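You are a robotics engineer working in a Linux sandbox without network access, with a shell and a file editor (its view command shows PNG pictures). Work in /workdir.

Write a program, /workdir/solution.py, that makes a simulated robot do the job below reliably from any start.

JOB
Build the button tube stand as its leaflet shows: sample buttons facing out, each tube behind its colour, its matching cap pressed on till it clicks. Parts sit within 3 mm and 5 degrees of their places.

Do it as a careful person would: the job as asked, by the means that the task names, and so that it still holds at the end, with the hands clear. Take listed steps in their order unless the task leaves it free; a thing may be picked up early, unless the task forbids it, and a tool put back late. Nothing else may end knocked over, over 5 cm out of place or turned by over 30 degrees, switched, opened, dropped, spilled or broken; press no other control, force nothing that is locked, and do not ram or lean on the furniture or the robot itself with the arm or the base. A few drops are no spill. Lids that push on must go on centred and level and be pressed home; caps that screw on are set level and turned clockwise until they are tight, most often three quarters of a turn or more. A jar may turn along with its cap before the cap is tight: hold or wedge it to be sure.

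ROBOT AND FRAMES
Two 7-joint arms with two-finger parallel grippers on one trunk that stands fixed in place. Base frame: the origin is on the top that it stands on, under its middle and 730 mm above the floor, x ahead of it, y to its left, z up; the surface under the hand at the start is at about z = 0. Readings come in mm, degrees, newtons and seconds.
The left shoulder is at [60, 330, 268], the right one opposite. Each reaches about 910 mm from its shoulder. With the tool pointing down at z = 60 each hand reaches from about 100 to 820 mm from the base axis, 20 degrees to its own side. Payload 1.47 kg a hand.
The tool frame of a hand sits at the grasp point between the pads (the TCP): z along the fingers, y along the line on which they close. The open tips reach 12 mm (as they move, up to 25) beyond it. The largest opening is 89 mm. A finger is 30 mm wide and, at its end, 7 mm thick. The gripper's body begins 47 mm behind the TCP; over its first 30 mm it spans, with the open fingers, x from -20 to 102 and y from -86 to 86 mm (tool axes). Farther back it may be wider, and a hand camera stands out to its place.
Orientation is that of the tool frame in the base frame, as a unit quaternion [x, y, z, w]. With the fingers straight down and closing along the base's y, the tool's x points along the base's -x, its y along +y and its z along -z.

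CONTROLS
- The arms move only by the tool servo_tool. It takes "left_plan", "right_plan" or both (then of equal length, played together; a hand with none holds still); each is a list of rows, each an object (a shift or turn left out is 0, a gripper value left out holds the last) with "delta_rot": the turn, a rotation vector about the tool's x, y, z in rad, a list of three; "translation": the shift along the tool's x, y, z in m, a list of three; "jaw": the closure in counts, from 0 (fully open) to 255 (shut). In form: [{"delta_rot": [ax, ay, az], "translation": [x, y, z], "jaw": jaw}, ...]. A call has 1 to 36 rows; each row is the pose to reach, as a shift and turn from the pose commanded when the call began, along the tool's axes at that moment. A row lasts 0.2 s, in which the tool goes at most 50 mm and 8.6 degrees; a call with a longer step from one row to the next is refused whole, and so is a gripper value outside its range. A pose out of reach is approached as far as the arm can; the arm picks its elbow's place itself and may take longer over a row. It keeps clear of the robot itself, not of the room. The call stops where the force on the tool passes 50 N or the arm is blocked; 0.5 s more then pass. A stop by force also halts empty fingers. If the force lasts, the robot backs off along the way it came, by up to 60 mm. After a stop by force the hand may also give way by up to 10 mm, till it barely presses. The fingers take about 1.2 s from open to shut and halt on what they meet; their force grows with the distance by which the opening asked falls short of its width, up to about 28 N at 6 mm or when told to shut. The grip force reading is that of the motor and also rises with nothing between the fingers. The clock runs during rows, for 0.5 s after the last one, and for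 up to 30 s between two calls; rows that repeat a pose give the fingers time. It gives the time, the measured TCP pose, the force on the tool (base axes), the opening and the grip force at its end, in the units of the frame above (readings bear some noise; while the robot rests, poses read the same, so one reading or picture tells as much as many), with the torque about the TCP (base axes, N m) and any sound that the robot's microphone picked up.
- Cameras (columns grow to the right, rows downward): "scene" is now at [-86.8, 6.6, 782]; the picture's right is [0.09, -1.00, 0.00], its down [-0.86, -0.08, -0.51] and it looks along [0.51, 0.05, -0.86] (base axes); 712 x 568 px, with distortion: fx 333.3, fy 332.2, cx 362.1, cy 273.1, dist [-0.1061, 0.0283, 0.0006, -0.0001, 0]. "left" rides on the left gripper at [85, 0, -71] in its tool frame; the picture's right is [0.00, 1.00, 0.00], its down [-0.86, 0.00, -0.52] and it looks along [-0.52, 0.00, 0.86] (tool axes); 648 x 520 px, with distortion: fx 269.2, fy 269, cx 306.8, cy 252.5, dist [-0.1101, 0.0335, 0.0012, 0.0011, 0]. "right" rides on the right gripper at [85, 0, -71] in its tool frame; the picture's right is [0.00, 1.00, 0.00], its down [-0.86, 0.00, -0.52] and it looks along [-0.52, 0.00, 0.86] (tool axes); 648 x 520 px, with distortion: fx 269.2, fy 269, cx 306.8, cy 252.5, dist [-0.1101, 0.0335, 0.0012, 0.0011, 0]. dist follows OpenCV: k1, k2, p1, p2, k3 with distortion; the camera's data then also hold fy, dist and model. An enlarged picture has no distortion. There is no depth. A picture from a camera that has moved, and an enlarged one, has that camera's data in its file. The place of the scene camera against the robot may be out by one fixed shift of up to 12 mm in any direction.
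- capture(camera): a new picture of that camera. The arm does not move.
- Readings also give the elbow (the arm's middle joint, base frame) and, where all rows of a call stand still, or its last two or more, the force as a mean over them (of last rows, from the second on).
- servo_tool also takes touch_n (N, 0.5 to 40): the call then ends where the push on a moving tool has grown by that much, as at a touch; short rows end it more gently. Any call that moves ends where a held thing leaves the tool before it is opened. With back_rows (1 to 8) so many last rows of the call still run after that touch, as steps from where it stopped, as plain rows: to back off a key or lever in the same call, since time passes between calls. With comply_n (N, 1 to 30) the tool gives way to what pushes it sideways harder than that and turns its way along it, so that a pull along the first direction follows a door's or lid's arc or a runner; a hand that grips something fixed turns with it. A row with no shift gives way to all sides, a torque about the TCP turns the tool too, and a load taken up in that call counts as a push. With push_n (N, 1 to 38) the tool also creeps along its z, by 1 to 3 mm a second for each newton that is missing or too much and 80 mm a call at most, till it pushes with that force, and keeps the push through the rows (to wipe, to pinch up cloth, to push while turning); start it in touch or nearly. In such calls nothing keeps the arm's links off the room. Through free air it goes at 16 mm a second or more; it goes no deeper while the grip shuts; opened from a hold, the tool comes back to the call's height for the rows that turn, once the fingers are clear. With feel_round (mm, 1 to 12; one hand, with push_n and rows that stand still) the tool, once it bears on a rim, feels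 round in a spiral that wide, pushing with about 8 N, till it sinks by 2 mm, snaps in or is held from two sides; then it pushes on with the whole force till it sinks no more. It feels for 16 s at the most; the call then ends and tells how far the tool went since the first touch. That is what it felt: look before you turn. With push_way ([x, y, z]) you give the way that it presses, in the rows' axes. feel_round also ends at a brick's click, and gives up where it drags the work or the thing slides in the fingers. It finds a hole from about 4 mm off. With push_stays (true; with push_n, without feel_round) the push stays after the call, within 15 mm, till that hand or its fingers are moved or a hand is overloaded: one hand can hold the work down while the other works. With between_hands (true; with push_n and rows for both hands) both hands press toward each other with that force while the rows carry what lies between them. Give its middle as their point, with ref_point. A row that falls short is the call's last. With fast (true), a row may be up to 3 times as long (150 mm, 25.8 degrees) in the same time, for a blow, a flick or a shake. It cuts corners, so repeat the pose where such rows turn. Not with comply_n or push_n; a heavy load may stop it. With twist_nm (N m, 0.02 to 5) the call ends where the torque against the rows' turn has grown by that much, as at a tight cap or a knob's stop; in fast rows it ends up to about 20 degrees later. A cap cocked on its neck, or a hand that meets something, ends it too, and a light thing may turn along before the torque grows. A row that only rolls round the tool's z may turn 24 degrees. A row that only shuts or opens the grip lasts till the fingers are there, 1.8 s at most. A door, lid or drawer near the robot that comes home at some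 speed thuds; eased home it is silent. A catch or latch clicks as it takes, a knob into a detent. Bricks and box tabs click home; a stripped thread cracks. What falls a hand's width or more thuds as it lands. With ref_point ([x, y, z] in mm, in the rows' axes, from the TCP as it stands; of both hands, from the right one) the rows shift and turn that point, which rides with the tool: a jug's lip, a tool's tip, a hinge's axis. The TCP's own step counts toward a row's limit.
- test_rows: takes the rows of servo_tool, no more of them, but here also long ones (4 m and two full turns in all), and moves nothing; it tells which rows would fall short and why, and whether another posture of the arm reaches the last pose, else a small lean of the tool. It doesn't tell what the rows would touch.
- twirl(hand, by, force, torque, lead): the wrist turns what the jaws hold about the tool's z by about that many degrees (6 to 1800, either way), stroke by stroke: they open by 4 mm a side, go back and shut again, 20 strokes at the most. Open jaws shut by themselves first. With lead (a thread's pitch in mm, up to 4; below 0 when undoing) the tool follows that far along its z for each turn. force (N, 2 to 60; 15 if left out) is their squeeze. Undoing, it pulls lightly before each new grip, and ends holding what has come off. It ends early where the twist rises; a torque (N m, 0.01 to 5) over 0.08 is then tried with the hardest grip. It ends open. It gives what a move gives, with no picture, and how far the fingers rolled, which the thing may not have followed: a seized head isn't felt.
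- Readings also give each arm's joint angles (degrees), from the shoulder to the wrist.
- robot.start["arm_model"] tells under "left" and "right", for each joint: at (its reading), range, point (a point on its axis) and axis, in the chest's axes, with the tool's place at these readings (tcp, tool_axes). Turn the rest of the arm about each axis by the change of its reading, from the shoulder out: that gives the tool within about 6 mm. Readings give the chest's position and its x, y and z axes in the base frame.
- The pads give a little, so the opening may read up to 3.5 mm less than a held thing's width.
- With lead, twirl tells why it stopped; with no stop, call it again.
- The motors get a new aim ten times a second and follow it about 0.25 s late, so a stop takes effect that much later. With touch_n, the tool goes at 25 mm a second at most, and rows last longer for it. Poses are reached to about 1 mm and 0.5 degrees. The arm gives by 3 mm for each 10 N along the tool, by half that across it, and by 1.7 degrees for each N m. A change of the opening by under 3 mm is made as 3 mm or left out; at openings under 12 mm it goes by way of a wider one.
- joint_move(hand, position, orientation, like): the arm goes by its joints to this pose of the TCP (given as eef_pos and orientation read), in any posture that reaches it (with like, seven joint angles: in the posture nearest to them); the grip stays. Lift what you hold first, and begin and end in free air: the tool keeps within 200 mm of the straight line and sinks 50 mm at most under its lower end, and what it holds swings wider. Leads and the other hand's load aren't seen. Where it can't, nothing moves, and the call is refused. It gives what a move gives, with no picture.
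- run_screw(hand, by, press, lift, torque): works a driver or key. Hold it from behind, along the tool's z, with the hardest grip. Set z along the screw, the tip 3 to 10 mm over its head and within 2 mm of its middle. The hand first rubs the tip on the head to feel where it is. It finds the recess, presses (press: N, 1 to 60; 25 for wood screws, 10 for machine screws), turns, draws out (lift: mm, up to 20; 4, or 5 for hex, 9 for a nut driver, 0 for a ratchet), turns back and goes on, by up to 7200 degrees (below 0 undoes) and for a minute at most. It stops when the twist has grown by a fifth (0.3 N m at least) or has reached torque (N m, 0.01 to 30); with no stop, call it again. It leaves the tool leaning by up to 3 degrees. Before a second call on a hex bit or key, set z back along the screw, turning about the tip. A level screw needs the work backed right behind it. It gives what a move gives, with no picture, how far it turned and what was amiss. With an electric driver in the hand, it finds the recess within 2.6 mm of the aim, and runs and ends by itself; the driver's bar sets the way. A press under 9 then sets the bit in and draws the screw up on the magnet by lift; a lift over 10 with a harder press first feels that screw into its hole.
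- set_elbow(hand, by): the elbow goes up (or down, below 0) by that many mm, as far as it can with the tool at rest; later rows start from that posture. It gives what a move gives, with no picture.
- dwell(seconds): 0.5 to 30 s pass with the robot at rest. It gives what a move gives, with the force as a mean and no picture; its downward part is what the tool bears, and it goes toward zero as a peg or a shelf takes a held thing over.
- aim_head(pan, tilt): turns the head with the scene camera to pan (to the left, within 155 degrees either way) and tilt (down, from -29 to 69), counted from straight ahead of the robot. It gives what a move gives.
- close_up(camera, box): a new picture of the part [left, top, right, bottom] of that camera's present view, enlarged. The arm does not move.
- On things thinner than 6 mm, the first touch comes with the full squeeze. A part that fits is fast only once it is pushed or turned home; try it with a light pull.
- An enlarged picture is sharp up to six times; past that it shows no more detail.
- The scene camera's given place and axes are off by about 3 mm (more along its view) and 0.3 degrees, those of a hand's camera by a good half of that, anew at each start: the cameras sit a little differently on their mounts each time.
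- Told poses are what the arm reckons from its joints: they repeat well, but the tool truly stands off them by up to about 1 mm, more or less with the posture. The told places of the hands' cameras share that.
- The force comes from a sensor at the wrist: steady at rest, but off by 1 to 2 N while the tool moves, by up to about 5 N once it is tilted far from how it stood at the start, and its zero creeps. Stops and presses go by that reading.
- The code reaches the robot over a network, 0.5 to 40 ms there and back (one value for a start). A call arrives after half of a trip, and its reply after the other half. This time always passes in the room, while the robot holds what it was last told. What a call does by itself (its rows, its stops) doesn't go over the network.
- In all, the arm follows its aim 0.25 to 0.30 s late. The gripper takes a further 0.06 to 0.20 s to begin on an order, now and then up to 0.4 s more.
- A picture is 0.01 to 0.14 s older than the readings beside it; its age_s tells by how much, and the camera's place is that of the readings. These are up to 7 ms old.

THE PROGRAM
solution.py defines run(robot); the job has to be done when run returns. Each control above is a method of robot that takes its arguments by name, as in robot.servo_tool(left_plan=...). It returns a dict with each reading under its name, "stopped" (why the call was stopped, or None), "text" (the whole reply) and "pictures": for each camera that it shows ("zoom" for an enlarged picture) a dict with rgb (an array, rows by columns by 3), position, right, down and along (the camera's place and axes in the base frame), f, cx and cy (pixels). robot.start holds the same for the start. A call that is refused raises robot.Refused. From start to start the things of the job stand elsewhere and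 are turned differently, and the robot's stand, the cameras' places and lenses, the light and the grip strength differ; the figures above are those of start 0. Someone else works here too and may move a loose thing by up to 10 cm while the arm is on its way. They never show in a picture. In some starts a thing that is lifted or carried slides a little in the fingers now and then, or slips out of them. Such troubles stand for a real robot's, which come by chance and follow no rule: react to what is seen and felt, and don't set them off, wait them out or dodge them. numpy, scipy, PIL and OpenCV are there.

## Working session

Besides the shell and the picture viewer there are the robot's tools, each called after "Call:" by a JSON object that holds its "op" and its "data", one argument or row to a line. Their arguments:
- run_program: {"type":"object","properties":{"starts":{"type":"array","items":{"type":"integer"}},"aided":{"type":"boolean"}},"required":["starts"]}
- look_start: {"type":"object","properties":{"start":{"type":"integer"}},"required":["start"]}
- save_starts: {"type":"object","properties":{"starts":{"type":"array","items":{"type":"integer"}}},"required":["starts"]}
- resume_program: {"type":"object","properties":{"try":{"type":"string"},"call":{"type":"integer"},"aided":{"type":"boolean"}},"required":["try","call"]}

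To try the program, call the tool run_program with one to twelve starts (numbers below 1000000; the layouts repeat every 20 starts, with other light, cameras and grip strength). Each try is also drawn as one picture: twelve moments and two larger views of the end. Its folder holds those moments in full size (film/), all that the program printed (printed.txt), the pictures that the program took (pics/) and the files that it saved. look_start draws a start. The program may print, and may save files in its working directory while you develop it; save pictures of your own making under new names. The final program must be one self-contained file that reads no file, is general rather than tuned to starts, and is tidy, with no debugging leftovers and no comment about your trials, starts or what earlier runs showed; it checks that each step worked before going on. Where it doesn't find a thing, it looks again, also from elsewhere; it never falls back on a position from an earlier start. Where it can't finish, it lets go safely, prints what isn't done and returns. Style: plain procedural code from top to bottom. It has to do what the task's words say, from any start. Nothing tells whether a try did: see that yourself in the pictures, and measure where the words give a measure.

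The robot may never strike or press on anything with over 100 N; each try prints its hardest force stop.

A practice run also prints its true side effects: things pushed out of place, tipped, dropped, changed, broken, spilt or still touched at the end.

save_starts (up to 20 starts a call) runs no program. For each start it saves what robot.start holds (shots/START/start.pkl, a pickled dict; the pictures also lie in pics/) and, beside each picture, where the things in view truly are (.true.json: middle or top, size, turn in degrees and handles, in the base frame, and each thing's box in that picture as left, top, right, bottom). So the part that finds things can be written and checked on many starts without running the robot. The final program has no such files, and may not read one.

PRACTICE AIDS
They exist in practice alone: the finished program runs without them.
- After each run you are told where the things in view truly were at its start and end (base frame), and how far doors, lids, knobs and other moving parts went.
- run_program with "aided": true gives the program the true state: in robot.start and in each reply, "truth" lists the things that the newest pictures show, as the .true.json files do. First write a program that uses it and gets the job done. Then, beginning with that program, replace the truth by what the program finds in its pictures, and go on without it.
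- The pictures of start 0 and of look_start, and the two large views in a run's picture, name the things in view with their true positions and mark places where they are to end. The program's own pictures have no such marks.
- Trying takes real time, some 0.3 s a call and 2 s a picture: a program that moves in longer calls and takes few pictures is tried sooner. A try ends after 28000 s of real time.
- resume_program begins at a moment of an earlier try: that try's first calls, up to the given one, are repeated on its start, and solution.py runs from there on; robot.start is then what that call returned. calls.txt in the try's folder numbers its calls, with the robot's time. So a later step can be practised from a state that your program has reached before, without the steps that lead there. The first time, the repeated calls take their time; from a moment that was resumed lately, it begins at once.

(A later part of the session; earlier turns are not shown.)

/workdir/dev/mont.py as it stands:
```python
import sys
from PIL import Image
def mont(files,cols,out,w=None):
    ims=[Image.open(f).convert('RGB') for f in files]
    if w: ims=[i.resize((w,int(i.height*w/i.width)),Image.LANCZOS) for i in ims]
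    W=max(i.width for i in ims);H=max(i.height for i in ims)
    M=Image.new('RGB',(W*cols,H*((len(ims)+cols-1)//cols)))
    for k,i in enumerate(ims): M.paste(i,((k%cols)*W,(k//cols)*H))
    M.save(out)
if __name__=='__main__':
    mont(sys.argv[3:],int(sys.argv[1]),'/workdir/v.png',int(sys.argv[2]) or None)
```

View /workdir/start0/pics/000_scene.png

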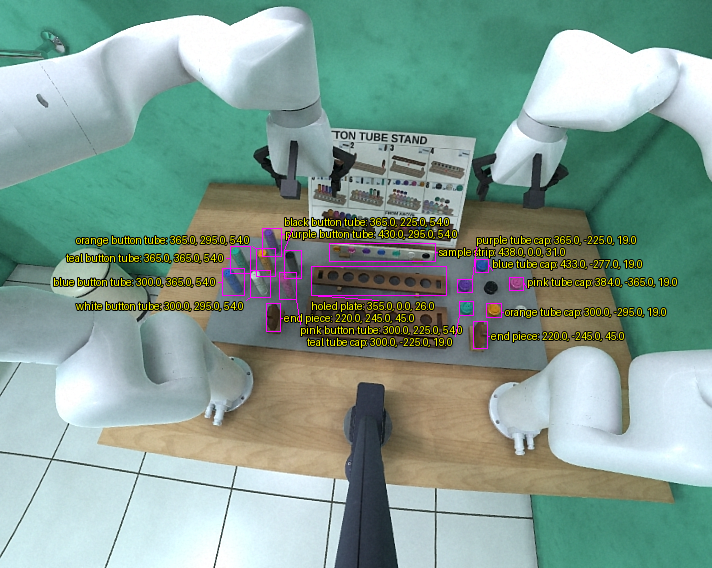

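```bash
cd /workdir; for r in 004 005 007 008 009; do ls runs/${r}_start0/*.png | xargs -n1 basename | tr '\n' ' '; echo; done; python3 dev/mont.py 3 600 runs/009_start0/tu_0.png runs/009_start0/tu_a.png runs/009_start0/tu_b.png runs/009_start0/ca_0.png runs/009_start0/ca_b.png runs/009_start0/ca_e.png; cat shots/0/pics/000_left.true.json | head -c 1500
```

```text
f0.png f120.png f180.png f255.png f60.png film.png v0_a.png v0_b.png v0_full.png v1_a.png v1_b.png v1_full.png v2_a.png v2_b.png v2_full.png v3_a.png v3_b.png v3_full.png v4_a.png v4_b.png v4_full.png v5_a.png v5_b.png v5_full.png v6_a.png v6_b.png v6_full.png v7_a.png v7_b.png v7_full.png 
c3.png c4.png e0.png e1.png e2.png film.png rfull.png s5.png s6.png scene.png sf5.png sf6.png 
ep_a-1.png ep_a1.png ep_b-1.png ep_b1.png ep_c-1.png ep_c1.png ep_d-1.png ep_d1.png ep_e-1.png ep_e1.png ep_s-1.png ep_s1.png film.png 
film.png pl_a.png pl_b.png pl_c.png pl_s.png st_a.png st_b.png st_s.png st_s0.png 
ca_0.png ca_a.png ca_b.png ca_c.png ca_d.png ca_e.png film.png st_s2.png tu_0.png tu_a.png tu_b.png tu_c.png 
{"time_s": 0.0, "things": [{"name": "holed plate", "centre": [355.0, 0.0, 26.0], "size": [344.0, 52.0, 10.0], "yaw": -90.0, "tilt": 0, "foot_top_z": [21.0, 31.0], "box": [82, 136, 328, 181]}, {"name": "sample strip", "centre": [438.0, 0.0, 31.0], "size": [280.0, 11.0, 44.0], "yaw": -90.0, "tilt": 0, "foot_top_z": [9.0, 53.0], "box": [119, 207, 304, 224]}, {"name": "end piece", "centre": [220.0, 245.0, 45.0], "size": [12.0, 52.0, 71.0], "yaw": -90.0, "tilt": 0, "foot_top_z": [9.0, 80.0], "box": [381, 6, 416, 69]}, {"name": "end piece", "centre": [220.0, -245.0, 45.0], "size": [12.0, 52.0, 71.0], "yaw": -90.0, "tilt": 0, "foot_top_z": [9.0, 80.0], "box": [-48, 6, 7, 75]}, {"name": "orange button tube", "centre":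 [365.0, 295.0, 54.0], "size": [28.0, 28.0, 90.0], "yaw": -90.0, "tilt": 0, "foot_top_z": [9.0, 99.0], "box": [400, 152, 445, 191]}, {"name": "pink button tube", "centre": [300.0, 225.0, 54.0], "size": [28.0, 28.0, 90.0], "yaw": -90.0, "tilt": 0, "foot_top_z": [9.0, 99.0], "box": [356, 102, 396, 132]}, {"name": "purple button tube", "centre": [430.0, 295.0, 54.0], "size": [28.0, 28.0, 90.0], "yaw": -90.0, "tilt": 0, "foot_top_z": [9.0, 99.0], "box": [393, 195, 432, 237]}, {"name": "blue button tube", "centre": [300.0, 365.0, 54.0], "size": [28.0, 28.0, 90.0], "yaw": -90.0, "tilt": 0, "foot_top_z": [9.0, 99.0], "box": [455, 105, 519, 137]}, {"name": "teal button tube", "centre": [365.0, 365.0, 54.0], "size": [28.0, 28.0, 90.0], "yaw": -90.0, "tilt": 0, "foot_top_z": [9.0,
```

View /workdir/v.png

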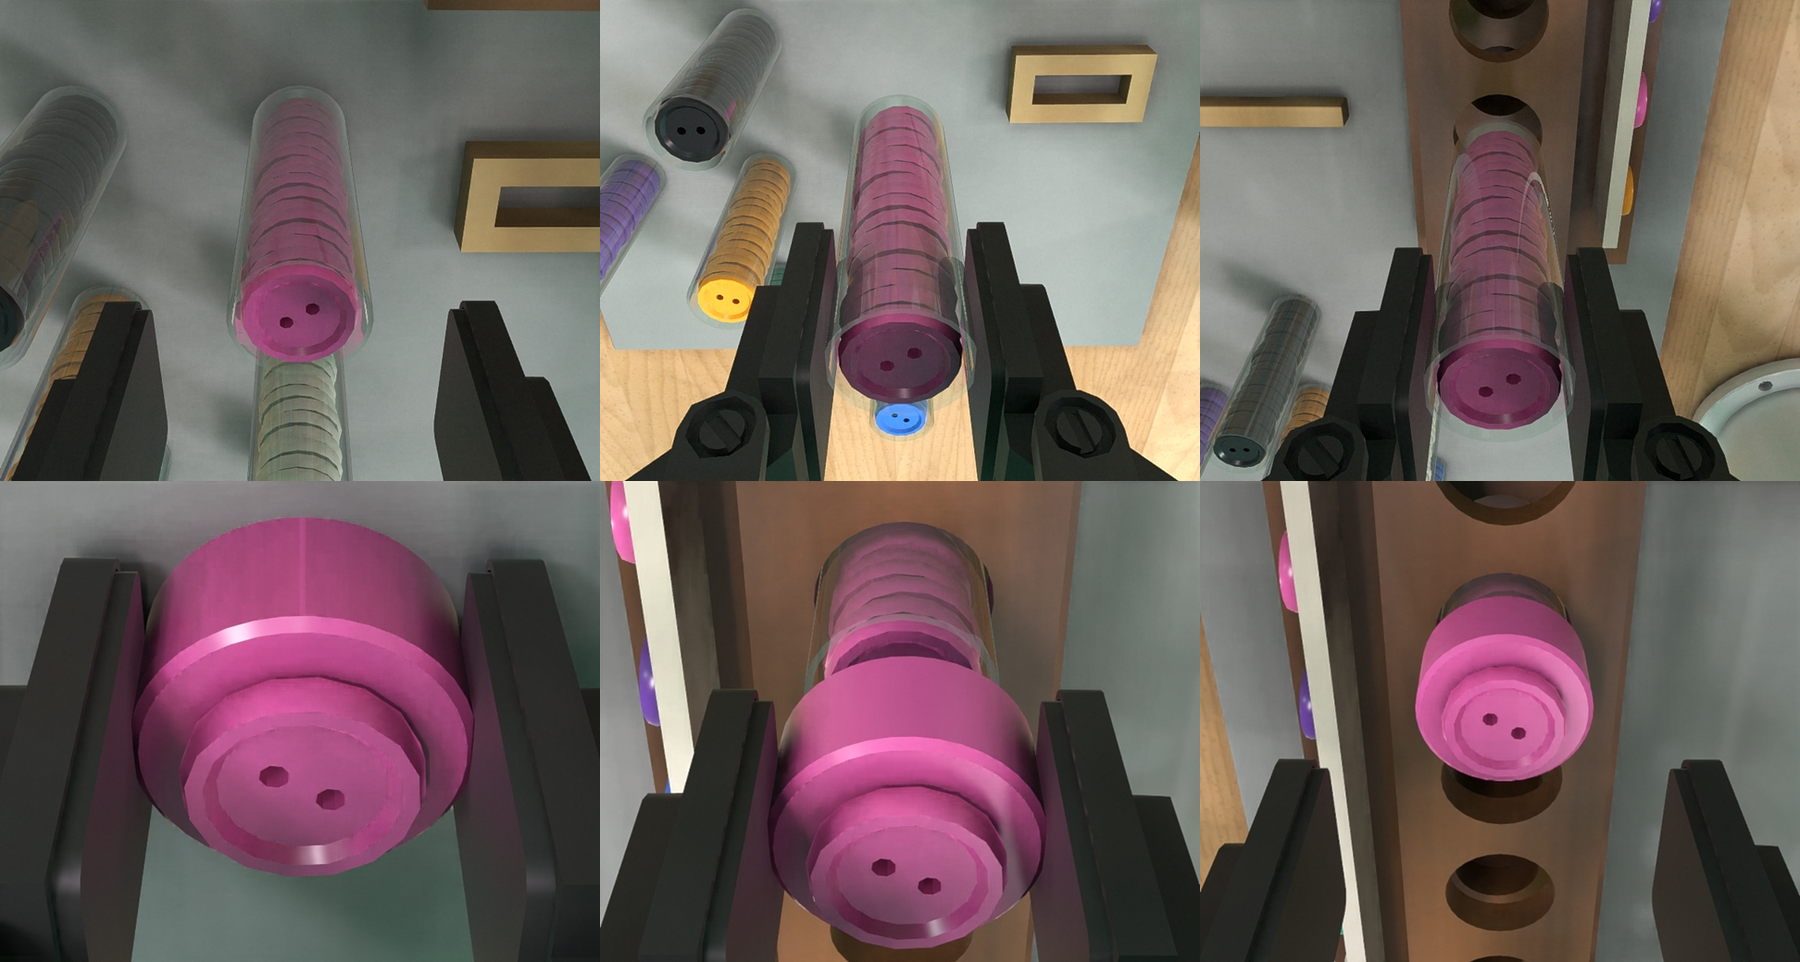

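```bash
cd /workdir; python3 dev/mont.py 3 600 runs/007_start0/ep_a1.png runs/007_start0/ep_b1.png runs/007_start0/ep_c1.png runs/007_start0/ep_e1.png runs/008_start0/pl_a.png runs/008_start0/pl_b.png runs/008_start0/st_a.png runs/008_start0/st_b.png runs/004_start0/v0_full.png; cat dev/e4.py dev/e5.py
```

```text
def run(robot):
    init(robot)
    for h,o,s in [('right','left',1),('left','right',-1)]:
        jmove(o,[300,s*470,330],180-90*s)
        jmove(h,[260,-s*50,260],180)
        move(h,[220,245*s,160],180,jaw=cnt(40))
        move(h,[220,245*s,76],180,touch_n=8)
        full(jaw(h,255))
        zoom(h,f'ep_a{s}',[220,245*s,30],160)
        move(h,[220,245*s,110],180,step=10)
        zoom(h,f'ep_b{s}',[220,245*s,55],160)
        move(h,[252,153*s,110],180)
        zoom(h,f'ep_c{s}',[252,153*s,45],160)
        snap('scene',f'ep_s{s}',[300,280,350,320] if s==1 else [410,295,460,335])
        r=move(h,[252,153*s,76],180,touch_n=8); full(r)
        zoom(h,f'ep_d{s}',[252,153*s,45],160)
        r=call('servo_tool',**{h+'_plan':[{}]*3},push_n=12,feel_round=4); show(h); full(r)
        zoom(h,f'ep_e{s}',[252,153*s,45],160)
        jaw(h,cnt(40))
        move(h,[252,153*s,200],180)
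        truth(h,'end')
def run(robot):
    init(robot)
    h='left'
    move(h,[355,0,120],90,jaw=cnt(68))
    move(h,[355,0,39],90,touch_n=8)
    jaw(h,255)
    move(h,[355,0,125],90,step=15)
    snap(h,'pl_a')
    move(h,[251,-1,112],90,step=20)
    snap(h,'pl_b')
    snap('scene','pl_s',[295,255,465,360])
    r=move(h,[251,-1,85],90,touch_n=8); full(r)
    snap(h,'pl_c')
    jaw(h,cnt(68))
    move(h,[251,0,150],90)
    truth(h,'')
    move(h,[437,0,130],90,jaw=cnt(30))
    move(h,[437,0,56],90,touch_n=8)
    jaw(h,255)
    snap(h,'st_a')
    move(h,[437,0,150],90,step=15)
    snap('scene','st_s0',[320,200,450,280])
    move(h,[202.5,-1,150],90,step=20)
    move(h,[202.5,-1,90],90,touch_n=5)
    snap(h,'st_b')
    snap('scene','st_s',[295,255,465,360])
```

View /workdir/v.png

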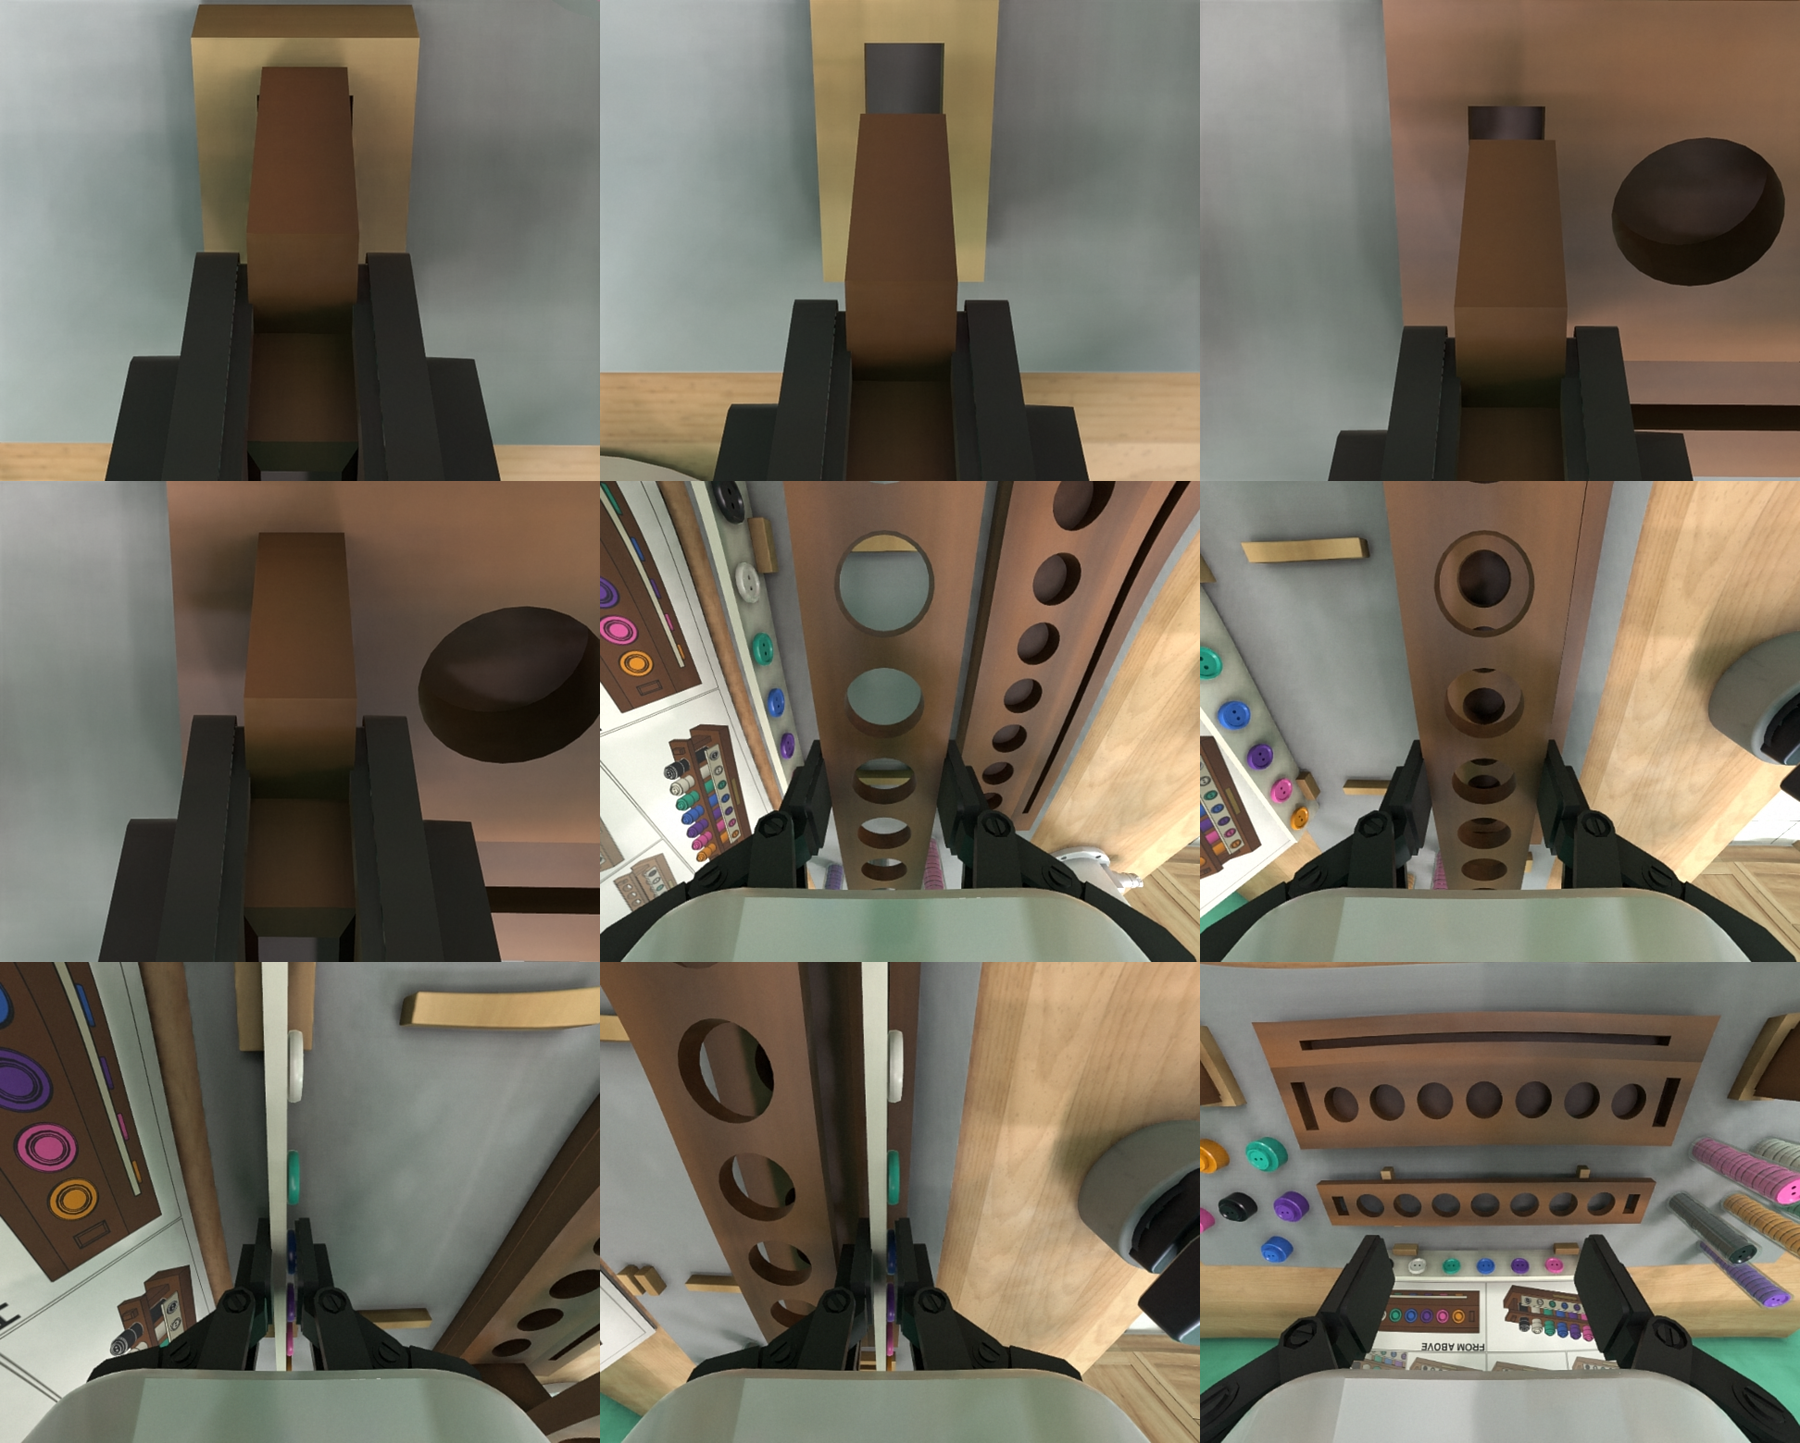

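```bash
cd /workdir; for r in 006 007 008 009; do echo == $r; cut -c1-150 runs/${r}_start0/log.txt | grep -v TEXT | head -60; done; cat dev/e3.py
```

```text
== 006
like [ -27.  -41.    0.  135.    0.   86. -117.]
l 2.5 [300 450 330] at [299.8 449.7 329.6] [-0.24 -0.08 90.  ] F [0.3, 0.0, 0.4] M [0.01, 0.05, -0.01] w 88.8 0.0 J [ -27  -42    0  136    0   86 -11
like [ 14. -21.   0. 143.   0.  58. -76.]
r 4.5 [ 400 -245  200] at [ 400.1 -244.7  199.9] [ -0.08  -0.24 -90.4 ] F [0.2, 0.3, 0.0] M [-0.05, 0.03, 0.0] w 88.8 0.1 J [ 14 -21   0 143   0  59 -
r 5.7 [ 300 -245  200] at [ 299.6 -246.4  199.6] [  0.08   0.24 -89.68] F [0.4, -0.2, 0.2] M [0.02, 0.06, 0.0] w 88.8 0.1 J [ 17 -44   2 158   2  66 -
r 6.7 [ 300 -245  130] at [ 299.8 -245.2  130.2] [ -0.32   0.16 -89.84] F [-0.1, 0.2, -0.5] M [-0.03, -0.01, 0.01] w 88.8 0.1 J [ 17 -37   2 166   2  
r 7.7 [ 250 -245  130] at [ 249.9 -244.6  129.2] [  0.65  -0.33 -89.84] F [0.2, 0.1, 0.0] M [-0.01, 0.03, 0.0] w 88.8 0.0 J [ 21 -53   5 174   4  59 -
r 9.0 [ 300 -365  130] at [ 299.7 -365.6  130. ] [ -0.24   0.4  -90.16] F [0.5, 0.1, 0.2] M [-0.02, 0.06, 0.0] w 88.8 0.1 J [  3 -41 -13 168 -10  53 -
r 11.6 [253   0 150] at [253.7   1.2 148.8] [ -0.08  -0.41 -90.32] F [0.1, 0.3, 0.0] M [-0.03, 0.01, 0.01] w 88.8 0.1 J [ 30 -11  29 141   7  49 -36] 
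r 12.9 [253 120 150] at [252.1 119.7 149.8] [  0.24   0.08 -89.84] F [0.2, 0.3, 0.1] M [-0.04, 0.03, 0.0] w 88.8 0.0 J [ 34  10  34 120  -8  52 -18] E
r 14.7 [438   0 150] at [438.7  -0.1 149.3] [ -0.24   0.08 -89.84] F [0.7, 0.1, -0.1] M [0.0, 0.09, 0.01] w 88.8 0.0 J [ 18  12  24 116  -6  52 -45] E
r 17.1 [ 300 -245  150] at [ 299.9 -245.   149.7] [ -0.08   0.24 -89.84] F [0.2, -0.1, -0.4] M [0.02, 0.04, 0.0] w 88.8 0.1 J [ 10 -40   9 164   8  56
r 17.9  at [ 300.2 -244.6  149.8] [ -0.24   0.08 -89.84] F [0.3, -0.1, 0.0] M [0.02, 0.05, 0.0] w 88.8 0.1 J [ 10 -40  10 164   8  56 -77] E [ -88 -34
clock: 17.9
left_eef_pos: [300.0, 449.4, 329.7]
left_orientation: [-0.706, 0.708, 0.0, 0.002]
left_wrist_force: [0.1, -0.1, 0.3]
left_moment: [0.02, 0.01, -0.01]
left_gripper_width: 88.8
left_grasp_force: 0.0
left_joint angles: [-27.2, -41.7, 0.5, 135.5, 0.3, 86.0, -116.9]
left_elbow: [-78.0, 258.0,
r 18.9 [ 300 -295  100] at [ 299.  -294.6  100.1] [  0.08  -0.08 -90.32] F [0.5, 0.2, 0.1] M [-0.03, 0.08, 0.0] w 88.8 0.0 J [  5 -36   4 172   3  45 
r 19.8  at [ 298.9 -294.4  100.3] [  0.33  -0.32 -90.33] F [0.3, 0.1, 0.1] M [-0.02, 0.04, 0.0] w 88.8 0.1 J [  5 -36   4 172   3  45 -83] E [ -72 -33
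r 22.0 [253   0 150] at [253.1  -0.9 151.7] [ -0.24   0.08 -89.84] F [0.0, 0.2, -0.1] M [-0.03, 0.01, 0.01] w 88.8 0.1 J [ 22 -14  37 142  11  50 -39]
r 22.9  at [253.1  -1.  151.6] [ -0.08   0.24 -89.84] F [0.2, 0.0, 0.0] M [-0.01, 0.03, 0.0] w 88.8 0.1 J [ 22 -14  37 142  11  49 -39] E [  22 -311  
steps
(1.2, 0, 0) (0, 0, 0) 1 -> [ 1.  -0.1  0.1] [0. 0. 0.] cum [ 1.  -0.1  0.1]
(-1.2, 0, 0) (0, 0, 0) 1 -> [-1.   0.4 -0. ] [0. 0. 0.] cum [-0.   0.3  0.1]
(1.4, 0, 0) (0, 0, 0) 1 -> [ 1.  -0.4  0. ] [0. 0. 0.] cum [ 1.  -0.1  0.1]
(-1.2, 0, 0) (0, 0, 0) 1 -> [-1.   0.1  0.1] [0. 0. 0.] cum [-0.   0.   0.2]
(1.4, 0, 0) (0, 0, 0) 1 -> [1.7  0.   0.01] [0. 0. 0.] cum [1.7  0.01 0.21]
(-1.2, 0, 0) (0, 0, 0) 1 -> [-0.9 -0.2 -0. ] [0. 0. 0.] cum [ 0.8 -0.2  0.2]
(1.4, 0, 0) (0, 0, 0) 1 -> [ 0.9 -0.1  0.2] [0. 0. 0.] cum [ 1.7  -0.29  0.41]
(-1.2, 0, 0) (0, 0, 0) 1 -> [-1.   0.3  0.1] [0. 0. 0.] cum [0.7 0.  0.5]
(2, 0, 0) (0, 0, 0) 1 -> [ 2.   -0.19  0.21] [0. 0. 0.] cum [ 2.7  -0.19  0.71]
(-1.8, 0, 0) (0, 0, 0) 1 -> [-2.   -0.11 -0.11] [0. 0. 0.] cum [ 0.7 -0.3  0.6]
(2, 0, 0) (0, 0, 0) 1 -> [2.1  1.01 0.01] [0.08 0.08 0.  ] cum [2.8  0.71 0.61]
(-1.8, 0, 0) (0, 0, 0) 1 -> [-1.9  -0.61 -0.01] [-0.08 -0.08 -0.  ] cum [0.9 0.1 0.6]
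(2, 0, 0) (0, 0, 0) 1 -> [2.3  0.41 0.11] [0.08 0.08 0.  ] cum [3.2  0.51 0.71]
(-1.8, 0, 0) (0, 0, 0) 1 -> [-2.19  0.19 -1.01] [-0.08 -0.08 -0.  ] cum [ 1.   0.7 -0.3]
(3, 0, 0) (0, 0, 0) 1 -> [ 3.1  -0.19  0.31] [0. 0. 0.] cum [4.1  0.51 0.02]
(-3.2, 0, 0) (0, 0, 0) 1 -> [-3.   -0.01  0.09] [0. 0. 0.] cum [1.1 0.5 0.1]
(3, 0, 0) (0, 0, 0) 1 -> [ 3.3  -0.19  0.01] [0.08 0.08 0.  ] cum [4.4  0.31 0.12]
(-3.2, 0, 0) (0, 0, 0) 1 -> [-3.4   0.19 -0.02] [-0.08 -0.08 -0.  ] cum [1.  0.5 0.1]
(3, 0, 0) (0, 0, 0) 1 -> [ 3.2  -0.49  0.11] [0.08 0.08 0.  ] cum [4.2  0.01 0.22]
(-3.2, 0, 0) (0, 0, 0) 1 -> [-2.9   0.39  0.28] [-0.08 -0.08 -0.  ] cum [1.3 0.4 0.5]
(5, 0, 0) (0, 0, 0) 1 -> [ 4.1  -0.59  0.12] [0.08 0.08 0.  ] cum [ 5.4  -0.18  0.62]
(-4.7, 0, 0) (0, 0, 0) 1 -> [-4.2   0.69 -0.33] [-0.08 -0.08 -0.  ] cum [1.2 0.5 0.3]
(5, 0, 0) (0, 0, 0) 1 -> [ 4.4  -0.69  0.32] [0.08 0.08 0.  ] cum [ 5.6  -0.18  0.62]
(-4.7, 0, 0) (0, 0, 0) 1 -> [-4.5   0.39 -0.03] [-0.08 -0.08 -0.  ] cum [1.1 0.2 0.6]
(5, 0, 0) (0, 0, 0) 1 -> [ 5.1  -0.39 -0.08] [0.08 0.08 0.  ] cum [ 6.2  -0.18  0.53]
(-4.7, 0, 0) (0, 0, 0) 1 -> [-4.9   0.49 -0.13] [-0.08 -0.08 -0.  ] cum [1.3  0.3  0.41]
(0.2, 0, 3) (0, 0, 0) 1 -> [0.09 0.2  2.6 ] [0. 0. 0.] cum [1.39 0.51 3.01]
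(0.2, 0, -3) (0, 0, 0) 1 -> [ 0.01 -0.1  -3.4 ] [0. 0. 0.] cum [ 1.4   0.4  -0.39]
(0.2, 0, 3) (0, 0, 0) 1 -> [ 1.09 -0.09  3.2 ] [0.08 0.08 0.  ] cum [2.49 0.31 2.81]
(0.2, 0, -3) (0, 0, 0) 1 -> [-0.08 -0.11 -3.  ] [-0.08 -0.08 -0.  ] cum [ 2.4   0.21 -0.19]
(0, 0.2, 3) (0, 0, 0) 1 -> [-0.01  0.    3.2 ] [0.08 0.08 0.  ] cum [2.39 0.21 3.01]
(0, 0.2, -3) (0, 0, 0) 1 -> [-0.08 -0.11 -3.  ] [-0.08 -0.08 -0.  ] cum [2.3  0.11 0.01]
(0, 0.2, 3) (0, 0, 0) 1 -> [0.39 0.11 3.4 ] [0.08 0.08 0.  ] cum [2.68 0.21 3.41]
== 007
like [ -30.  -40.    0.  134.    0.   85. -120.]
l 2.5 [300 470 330] at [300.1 470.2 329.7] [-0.24  0.08 89.84] F [0.2, 0.0, 0.3] M [0.01, 0.03, 0.0] w 88.8 0.0 J [ -28  -40   -1  134   -1   85 -120]
like [ 54. -26.   0. 136.   0.  69.  54.]
r 7.1 [260 -50 260] at [259.9 -50.4 259.2] [  0.11  -0.11 179.89] F [0.0, -0.1, 0.0] M [0.01, 0.01, 0.01] w 88.8 0.2 J [ 51 -26   3 136   2  70  53] E
r 9.4 [220 245 160] at [219.5 245.4 160.9] [  0.    -0.11 180.  ] F [0.1, 0.2, -0.4] M [-0.02, 0.02, 0.0] w 40.0 0.0 J [64 28 13 91 -7 62 79] E [ 130 
r 13.4 [220 245  76] at [220.9 245.2  76.4] [ -0.11   0.   180.  ] F [0.7, 0.2, 0.1] M [-0.02, 0.11, 0.0] w 40.0 0.1 J [64 35 12 96 -9 51 80] E [ 140 
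r 14.8  at [220.9 245.2  76.1] [ -0.11   0.   180.  ] F [0.3, 0.2, 0.2] M [-0.03, 0.05, 0.0] w 12.0 27.7 J [64 35 12 96 -9 51 80] E [ 140 -137  480]  
r 16.5 [220 245 110] at [219.2 245.6 110.9] [   0.11    0.11 -180.  ] F [0.3, 0.1, -0.2] M [-0.02, 0.04, 0.01] w 12.0 28.1 J [64 32 12 94 -8 55 80] E 
r 17.9 [252 153 110] at [251.6 151.8 108.9] [  -0.23    0.12 -179.77] F [0.2, 0.1, -0.5] M [-0.04, 0.05, 0.0] w 12.0 27.8 J [ 57  18  12 115  -5  47  
r 20.2 [252 153  76] at [252.6 152.8  87. ] [  -0.23    0.11 -179.89] F [0.5, 0.7, 0.4] M [-0.06, 0.08, 0.0] w 12.0 27.6 J [ 57  20  12 116  -6  44  7
r 37.6  at [252.6 153.8  86.6] [   0.12    0.11 -179.08] F [-3.8, -3.6, 8.5] M [-0.11, 0.15, -0.17] w 12.0 27.8 J [ 57  21  12 116  -6  44  72] E [ 13
r 39.6  at [252.4 153.7  86.6] [   0.      0.23 -179.08] F [0.2, -0.3, 0.0] M [0.04, 0.03, 0.01] w 40.0 0.2 J [ 57  21  12 116  -6  44  72] E [ 133 -1
r 40.7 [252 153 200] at [253.8 151.4 195.1] [ -0.23  -0.12 179.2 ] F [0.4, 0.0, -0.1] M [0.0, 0.07, 0.01] w 40.0 0.1 J [ 55  11  14 109  -3  60  71] E
[('end piece', [252.0, 154.0, 56.0], -89.0, 0), ('end piece', [220.0, -245.0, 45.0], -90.0, 0)]
like [ -30.  -40.    0.  134.    0.   85. -120.]
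r 45.3 [ 300 -470  330] at [ 299.7 -469.8  329.4] [  0.16   0.   -90.  ] F [0.6, 0.3, 0.3] M [-0.03, 0.09, 0.0] w 40.0 0.1 J [ -28  -40   -1  134   -1
like [ 54. -26.   0. 136.   0.  69.  54.]
l 49.4 [260  50 260] at [259.8  49.6 259.6] [  0.23  -0.11 180.  ] F [0.2, -0.1, 0.2] M [0.0, 0.03, 0.01] w 88.8 0.1 J [ 52 -26   2 136   1  69  54] E
l 51.6 [ 220 -245  160] at [ 220.3 -244.9  159.1] [  -0.23    0.11 -179.89] F [0.5, 0.0, -0.3] M [0.0, 0.07, 0.0] w 40.5 0.1 J [63 29 14 90 -8 62 80] 
l 55.5 [ 220 -245   76] at [ 220.5 -244.1   75.9] [  -0.11    0.23 -179.89] F [0.1, -0.2, 0.5] M [0.03, 0.02, 0.0] w 40.5 0.0 J [65 34 12 96 -9 51 80]
l 57.1  at [ 220.3 -244.1   75.7] [  -0.11    0.23 -179.89] F [-0.1, 0.0, 0.3] M [0.0, -0.01, -0.01] w 12.0 28.2 J [65 34 12 96 -9 51 80] E [139 137 4
l 58.7 [ 220 -245  110] at [ 220.  -245.1  110.5] [  -0.     -0.34 -179.89] F [0.1, -0.4, -0.5] M [0.07, 0.03, 0.0] w 12.0 27.9 J [64 32 12 94 -8 55 7
l 60.1 [ 252 -153  110] at [ 252.2 -152.6  109.1] [  0.11  -0.11 179.66] F [0.3, 0.1, 0.0] M [-0.01, 0.05, 0.01] w 12.0 27.7 J [ 57  18  12 115  -5  4
l 62.0 [ 252 -153   76] at [ 252.2 -153.6   98.3] [ -0.11  -0.12 179.54] F [0.1, 0.4, 0.4] M [0.08, 0.1, 0.02] w 12.0 28.1 J [ 57  19  12 115  -5  46 
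l 67.1  at [ 249.9 -153.9   86.5] [  0.34   0.46 179.66] F [-0.1, 0.3, 1.1] M [0.01, 0.0, 0.01] w 12.0 28.3 J [ 58  20  12 116  -6  44  73] E [131 198
l 68.5  at [ 249.9 -154.    86.4] [  0.23   0.46 179.66] F [0.1, 0.1, 0.1] M [-0.02, 0.01, 0.01] w 40.0 0.0 J [ 58  20  12 116  -6  44  73] E [131 198
l 69.7 [ 252 -153  200] at [ 251.9 -152.4  199.5] [   0.11   -0.23 -179.77] F [0.4, 0.2, -0.2] M [-0.03, 0.06, 0.0] w 40.0 0.0 J [ 56  11  13 108  -3 
[('end piece', [252.0, 152.0, 56.0], -90.0, 0), ('end piece', [250.0, -154.0, 56.0], -90.0, 0)]
== 008
l 72.7 [355   0 120] at [356.5  -0.8 120.4] [-0.08 -0.08 89.68] F [0.6, 0.2, -0.1] M [-0.01, 0.09, -0.01] w 68.1 0.1 J [ 38   4  10 131  -1  45 -41] E
l 76.5 [355   0  39] at [354.6  -0.   39.3] [-0.08  0.24 90.32] F [0.3, -0.4, 0.2] M [0.08, 0.03, -0.01] w 68.1 0.1 J [ 38  14  10 135  -4  31 -38] E 
l 78.5  at [354.5  -0.1  39.4] [-0.08  0.24 90.32] F [0.3, -0.7, 0.3] M [0.0, 0.06, -0.02] w 52.0 26.6 J [ 38  14  10 135  -4  31 -38] E [151 247 539]
l 80.2 [355   0 125] at [355.4   0.3 125. ] [-0.24 -0.08 89.84] F [0.7, -0.5, -0.9] M [0.07, 0.1, 0.0] w 52.0 26.7 J [ 37   3  11 132  -1  45 -41] E [
l 82.2 [251  -1 112] at [250.9  -1.4 112.6] [ 0.24 -0.08 89.84] F [0.3, 0.2, -0.9] M [-0.03, 0.04, 0.0] w 52.0 26.6 J [ 43  -6  17 144   3  42 -32] E 
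l 84.5 [251  -1  85] at [251.2  -1.8  91.6] [-0.16  0.32 89.84] F [0.3, 0.1, 1.2] M [0.03, 0.03, -0.06] w 52.0 26.5 J [ 42  -3  18 146   2  37 -32] E 
l 85.8  at [250.9  -1.7  91.5] [ 0.   -0.16 90.  ] F [0.0, -0.3, -0.2] M [0.04, 0.0, 0.01] w 68.1 0.1 J [ 42  -3  18 145   1  38 -31] E [ 74 295 563] 
l 86.8 [251   0 150] at [250.4   1.4 150.5] [ 0.    0.16 90.  ] F [0.6, 0.1, -0.1] M [-0.02, 0.09, -0.01] w 68.1 0.1 J [ 43 -12  17 142   5  48 -34] E
[('holed plate', [251.0, -1.0, 78.0], -90.0, 0), ('sample strip', [438.0, 0.0, 31.0], -90.0, 0), ('end piece', [251.0, 152.0, 56.0], -90.0, 0), ('end 
l 88.4 [437   0 130] at [437.8   0.1 129.6] [ 0.16  0.16 90.  ] F [0.1, -0.3, 0.2] M [0.04, 0.01, 0.01] w 29.9 0.1 J [ 33  13   9 118  -2  49 -47] E [
l 91.9 [437   0  56] at [436.3  -0.3  56.1] [ 0.   -0.32 90.  ] F [0.3, 0.1, 0.0] M [-0.02, 0.05, 0.0] w 29.9 0.0 J [ 33  21   8 121  -5  39 -45] E [1
l 93.3  at [436.8  -0.1  56. ] [-0.   -0.32 90.16] F [0.9, 0.2, 0.4] M [-0.03, 0.03, 0.03] w 10.3 27.8 J [ 33  21   8 121  -5  39 -45] E [184 240 523]
l 95.5 [437   0 150] at [436.7   0.4 150.4] [-0.08  0.24 90.  ] F [0.3, 0.1, -0.6] M [-0.01, 0.03, 0.01] w 10.3 27.9 J [ 32  11  10 117  -2  52 -47] E
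l 98.7 [202.5  -1.  150. ] at [202.4  -0.6 148.9] [ 0.24 -0.24 90.  ] F [0.6, -0.2, -0.3] M [0.03, 0.08, 0.0] w 10.3 28.4 J [ 44 -16  22 146   8  49 -
l 101.7 [202.5  -1.   90. ] at [202.5  -1.2  90.3] [-0.32  0.16 90.  ] F [0.6, 0.1, -0.2] M [-0.01, 0.1, 0.0] w 10.3 28.3 J [ 43  -8  24 150   5  36 -
== 009
l 103.2 [202.8  -1.   66. ] at [202.8  -0.8  66.4] [ 0.16  0.   89.84] F [0.1, -0.2, -0.2] M [0.08, 0.1, -0.03] w 10.3 28.3 J [ 42  -3  25 151   3  32
l 105.0  at [202.5  -1.   66.8] [ 0.16  0.   89.84] F [-0.2, -0.6, 1.8] M [-0.01, 0.03, -0.02] w 14.5 0.0 J [ 42  -3  25 151   3  32 -26] E [ 68 293 5
l 106.6 [202.5  -1.  130. ] at [202.7  -0.7 129.6] [ 0.24  0.08 89.84] F [0.4, 0.0, 0.1] M [0.02, 0.05, 0.0] w 14.5 0.1 J [ 43 -13  23 148   8  45 -30
[('sample strip', [203.0, 0.0, 41.0], -90.0, 0)]
[]
l 108.6 [300 225 190] at [298.8 225.4 191.3] [-0.24  0.08 90.16] F [0.1, 0.0, 0.0] M [0.02, 0.01, 0.01] w 48.3 0.1 J [ 30 -42  -6 158  -4  64 -62] E [
l 109.6 [300 225 135] at [300.1 224.8 134.7] [ 0.08 -0.57 90.08] F [0.6, 0.0, -0.4] M [0.0, 0.09, 0.01] w 48.3 0.1 J [ 30 -36  -6 164  -5  52 -62] E [
l 111.8 [300 225 100] at [299.9 224.8 100.4] [ 0.    0.   90.16] F [0.0, 0.0, -0.1] M [0.01, 0.0, 0.01] w 48.3 0.2 J [ 30 -30  -7 168  -5  43 -62] E [
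l 113.1  at [299.7 225.  100.2] [-0.08  0.41 90.16] F [0.4, 0.0, 0.2] M [0.01, 0.06, 0.0] w 28.1 27.9 J [ 30 -31  -8 168  -5  42 -63] E [-27 388 547] 
l 114.5 [300 225 190] at [300.2 225.  189.6] [ 0.16  0.   89.68] F [0.0, -0.2, -0.5] M [0.03, 0.0, 0.0] w 28.1 28.1 J [ 30 -41  -6 158  -4  63 -63] E 
l 116.7 [251  79 190] at [251.1  78.4 189.9] [-0.24 -0.08 90.32] F [0.2, 0.3, -0.4] M [-0.07, 0.05, -0.01] w 28.1 27.7 J [ 41 -29  11 150   6  58 -42]
l 120.5 [251  79 105] at [251.3  78.9 122.3] [-0.16 -0.   89.84] F [0.0, -0.3, -0.7] M [-0.01, 0.08, 0.01] w 28.1 27.7 J [ 41 -21  12 156   6  44 -42]
l 121.7  at [251.3  78.8 122.2] [-0.16 -0.   89.84] F [0.3, -0.2, -0.3] M [0.01, 0.06, 0.0] w 48.8 0.0 J [ 41 -21  12 156   6  44 -42] E [  9 359 560]
l 122.5 [251  79 160] at [251.6  79.6 160.5] [ 0.    0.   90.32] F [0.2, 0.0, -0.2] M [-0.02, 0.04, 0.0] w 48.8 0.1 J [ 41 -26  12 153   6  53 -42] E 
[('pink button tube', [252.0, 79.0, 64.0], -90.0, 0)]
l 124.7 [300 300 300] at [300.7 299.3 299.8] [ 0.    0.   89.68] F [0.2, -0.4, 0.5] M [0.05, 0.03, 0.01] w 48.8 0.1 J [ 27 -50 -13 143 -10  86 -71] E 
like [ -6. -27.   0. 147.   0.  60. -96.]
r 126.0 [ 384 -365  200] at [ 384.3 -364.7  199.8] [ -0.08  -0.24 -90.  ] F [0.9, 0.2, -0.1] M [-0.04, 0.13, 0.01] w 40.0 0.2 J [ -5 -27   0 147  -1  
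r 127.3 [ 384 -365   70] at [ 384.3 -364.6   70.6] [ -0.08   0.41 -90.  ] F [0.8, 0.0, 0.1] M [0.0, 0.12, -0.01] w 49.9 0.0 J [ -4 -10  -2 158   0  32
r 129.3 [ 384 -365   36] at [ 383.6 -364.7   35.6] [  0.08  -0.08 -90.  ] F [0.5, 0.0, -0.2] M [0.0, 0.08, 0.0] w 49.9 0.1 J [ -4  -3  -2 159   0  24 
r 130.7  at [ 383.7 -365.    35.6] [  0.08  -0.08 -90.  ] F [0.4, 0.0, 0.4] M [-0.03, 0.08, 0.0] w 32.9 27.6 J [ -4  -3  -2 159   0  24 -96] E [  98 -
r 132.5 [ 384 -365  150] at [ 383.5 -364.7  150. ] [  0.08  -0.08 -90.  ] F [0.7, 0.1, -0.1] M [-0.02, 0.1, 0.0] w 32.9 27.4 J [ -4 -22  -2 152  -1  5
r 137.1 [251  79 150] at [251.3  79.  149.9] [  0.     0.16 -90.  ] F [0.8, 0.1, -0.1] M [0.0, 0.11, 0.0] w 32.9 27.8 J [ 20   3  45 128  -3  50 -23] 
r 139.2 [251  79 120] at [251.1  78.6 124.8] [  0.   0. -90.] F [0.5, -0.2, 1.1] M [-0.01, 0.11, 0.0] w 32.9 28.1 J [ 21   6  45 130  -6  46 -20] E [ 
r 140.2  at [251.4  79.  124.8] [  0.16   0.   -90.  ] F [0.2, -0.7, 4.4] M [-0.07, 0.12, 0.0] w 32.9 28.3 J [ 21   7  45 130  -6  46 -20] E [ 113 -27
r 141.0  at [251.5  79.6 125. ] [  0.16   0.   -90.  ] F [0.0, -1.3, 6.6] M [-0.08, 0.14, 0.01] w 32.9 28.5 J [ 21   7  45 129  -7  46 -20] E [ 114 -2
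r 141.7  at [251.4  79.6 124.9] [  0.08   0.08 -90.  ] F [0.2, -1.4, 8.1] M [-0.07, 0.15, 0.0] w 32.9 28.3 J [ 21   7  45 130  -7  46 -20] E [ 114 -27
r 142.5  at [251.8  80.3 124.7] [  0.08   0.08 -90.  ] F [-0.8, -1.9, 12.0] M [-0.06, 0.16, 0.01] w 32.9 27.7 J [ 21   7  45 129  -7  46 -20] E [ 114 
r 143.3  at [251.8  80.4 124.6] [  0.16   0.16 -90.  ] F [-1.0, -2.4, 14.1] M [-0.05, 0.18, 0.01] w 32.9 28.0 J [ 21   7  45 130  -7  46 -20] E [ 114 
r 144.1  at [251.6  81.  123.1] [  0.16   0.32 -90.  ] F [-1.6, -2.5, 15.4] M [-0.03, 0.24, 0.0] w 32.9 27.7 J [ 21   7  45 130  -7  45 -20] E [ 115 -
r 144.9  at [251.6  81.3 122.6] [  0.24   0.41 -90.  ] F [-1.9, -2.5, 16.8] M [0.01, 0.2, 0.0] w 32.9 28.0 J [ 21   7  45 130  -7  45 -20] E [ 116 -26
r 145.6  at [251.7  81.8 121. ] [  0.24   0.41 -90.  ] F [-2.0, -2.3, 16.7] M [-0.06, 0.22, 0.01] w 32.9 27.4 J [ 21   8  45 130  -7  45 -20] E [ 117 
r 146.4  at [251.7  82.  119.5] [  0.08   0.41 -90.  ] F [-2.0, -2.5, 17.1] M [-0.02, 0.25, 0.0] w 32.9 27.7 J [ 21   8  44 130  -8  45 -19] E [ 118 -
r 147.2  at [251.6  81.6 118.2] [  0.16   0.49 -90.  ] F [-2.1, -1.9, 16.6] M [-0.03, 0.21, 0.01] w 32.9 28.3 J [ 21   8  44 130  -8  44 -19] E [ 119 
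r 148.0  at [251.8  81.7 116.6] [  0.08   0.41 -90.  ] F [-2.0, -2.2, 17.3] M [-0.02, 0.21, 0.02] w 32.9 27.8 J [ 21   8  44 130  -8  44 -19] E [ 120 
r 148.8  at [251.7  81.9 115. ] [  0.08   0.41 -90.  ] F [-1.8, -1.9, 16.8] M [-0.07, 0.25, 0.01] w 32.9 28.2 J [ 21   8  44 130  -8  44 -19] E [ 121 
r 149.5  at [252.   82.2 113.4] [  0.24   0.4  -89.84] F [-1.7, -1.9, 17.0] M [-0.06, 0.25, 0.0] w 32.9 27.9 J [ 21   9  44 130  -9  44 -19] E [ 123 -
r 150.3  at [251.9  82.  112.3] [  0.24   0.4  -89.84] F [-1.7, -1.8, 16.7] M [-0.06, 0.24, 0.02] w 32.9 27.4 J [ 21   9  44 130  -9  44 -18] E [ 123 
r 152.1  at [251.8  81.7 112.3] [  0.08   0.24 -89.84] F [0.6, 0.0, -0.1] M [-0.01, 0.09, 0.0] w 50.4 0.2 J [ 21   9  44 130  -9  44 -19] E [ 123 -266
r 153.1 [251  79 170] at [250.2  76.2 161.5] [ -0.    -0.32 -89.92] F [0.9, -0.2, -0.5] M [0.02, 0.13, 0.0] w 50.4 0.1 J [ 20   1  45 127  -1  52 -24]
[('pink button tube', [252.0, 80.0, 64.0], -92.0, 0), ('pink tube cap', [252.0, 80.0, 107.0], 149.0, 0)]
def run(robot):
    init(robot)
    jmove('left',[300,450,330],90)
    h='right'
    jmove(h,[400,-245,200],-90)
    for p in [[300,-245,200],[300,-245,130],[250,-245,130],[300,-365,60+70],[253,0,150],[253,120,150],[438,0,150],[300,-245,150]]:
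        move(h,p,-90)
    r=call('set_elbow',hand=h,by=200); show(h); print(r['text'][:300])
    move(h,[300,-295,100],-90)
    r=call('set_elbow',hand=h,by=200); show(h)
    move(h,[253,0,150],-90)
    r=call('set_elbow',hand=h,by=200); show(h)
    print('steps')
    def st(t=(0,0,0),w=(0,0,0),n=1,**k):
        a=pose(h); call('servo_tool',right_plan=[{'translation':list(np.array(t)/1000),'delta_rot':list(np.radians(w))}]*n,**k); b=pose(h)
        print(t,w,n,'->',a[1].T@(b[0]-a[0]),np.degrees(Rot.from_matrix(a[1].T@b[1]).as_rotvec()),'cum',A[1].T@(b[0]-A[0]))
    A=pose(h)
    for d in [1.2,-1.2,1.4,-1.2,1.4,-1.2,1.4,-1.2,2,-1.8,2,-1.8,2,-1.8,3,-3.2,3,-3.2,3,-3.2,5,-4.7,5,-4.7,5,-4.7]: st((d,0,0))
    for d in [(.2,0,3),(.2,0,-3),(.2,0,3),(.2,0,-3),(0,.2,3),(0,.2,-3),(0,.2,3),(0,.2,-3)]: st(d)
    for d in [1,-.9,1,-.9,1,-.9,2,-2.1,2,-2.1]: st(w=(0,0,d))
```

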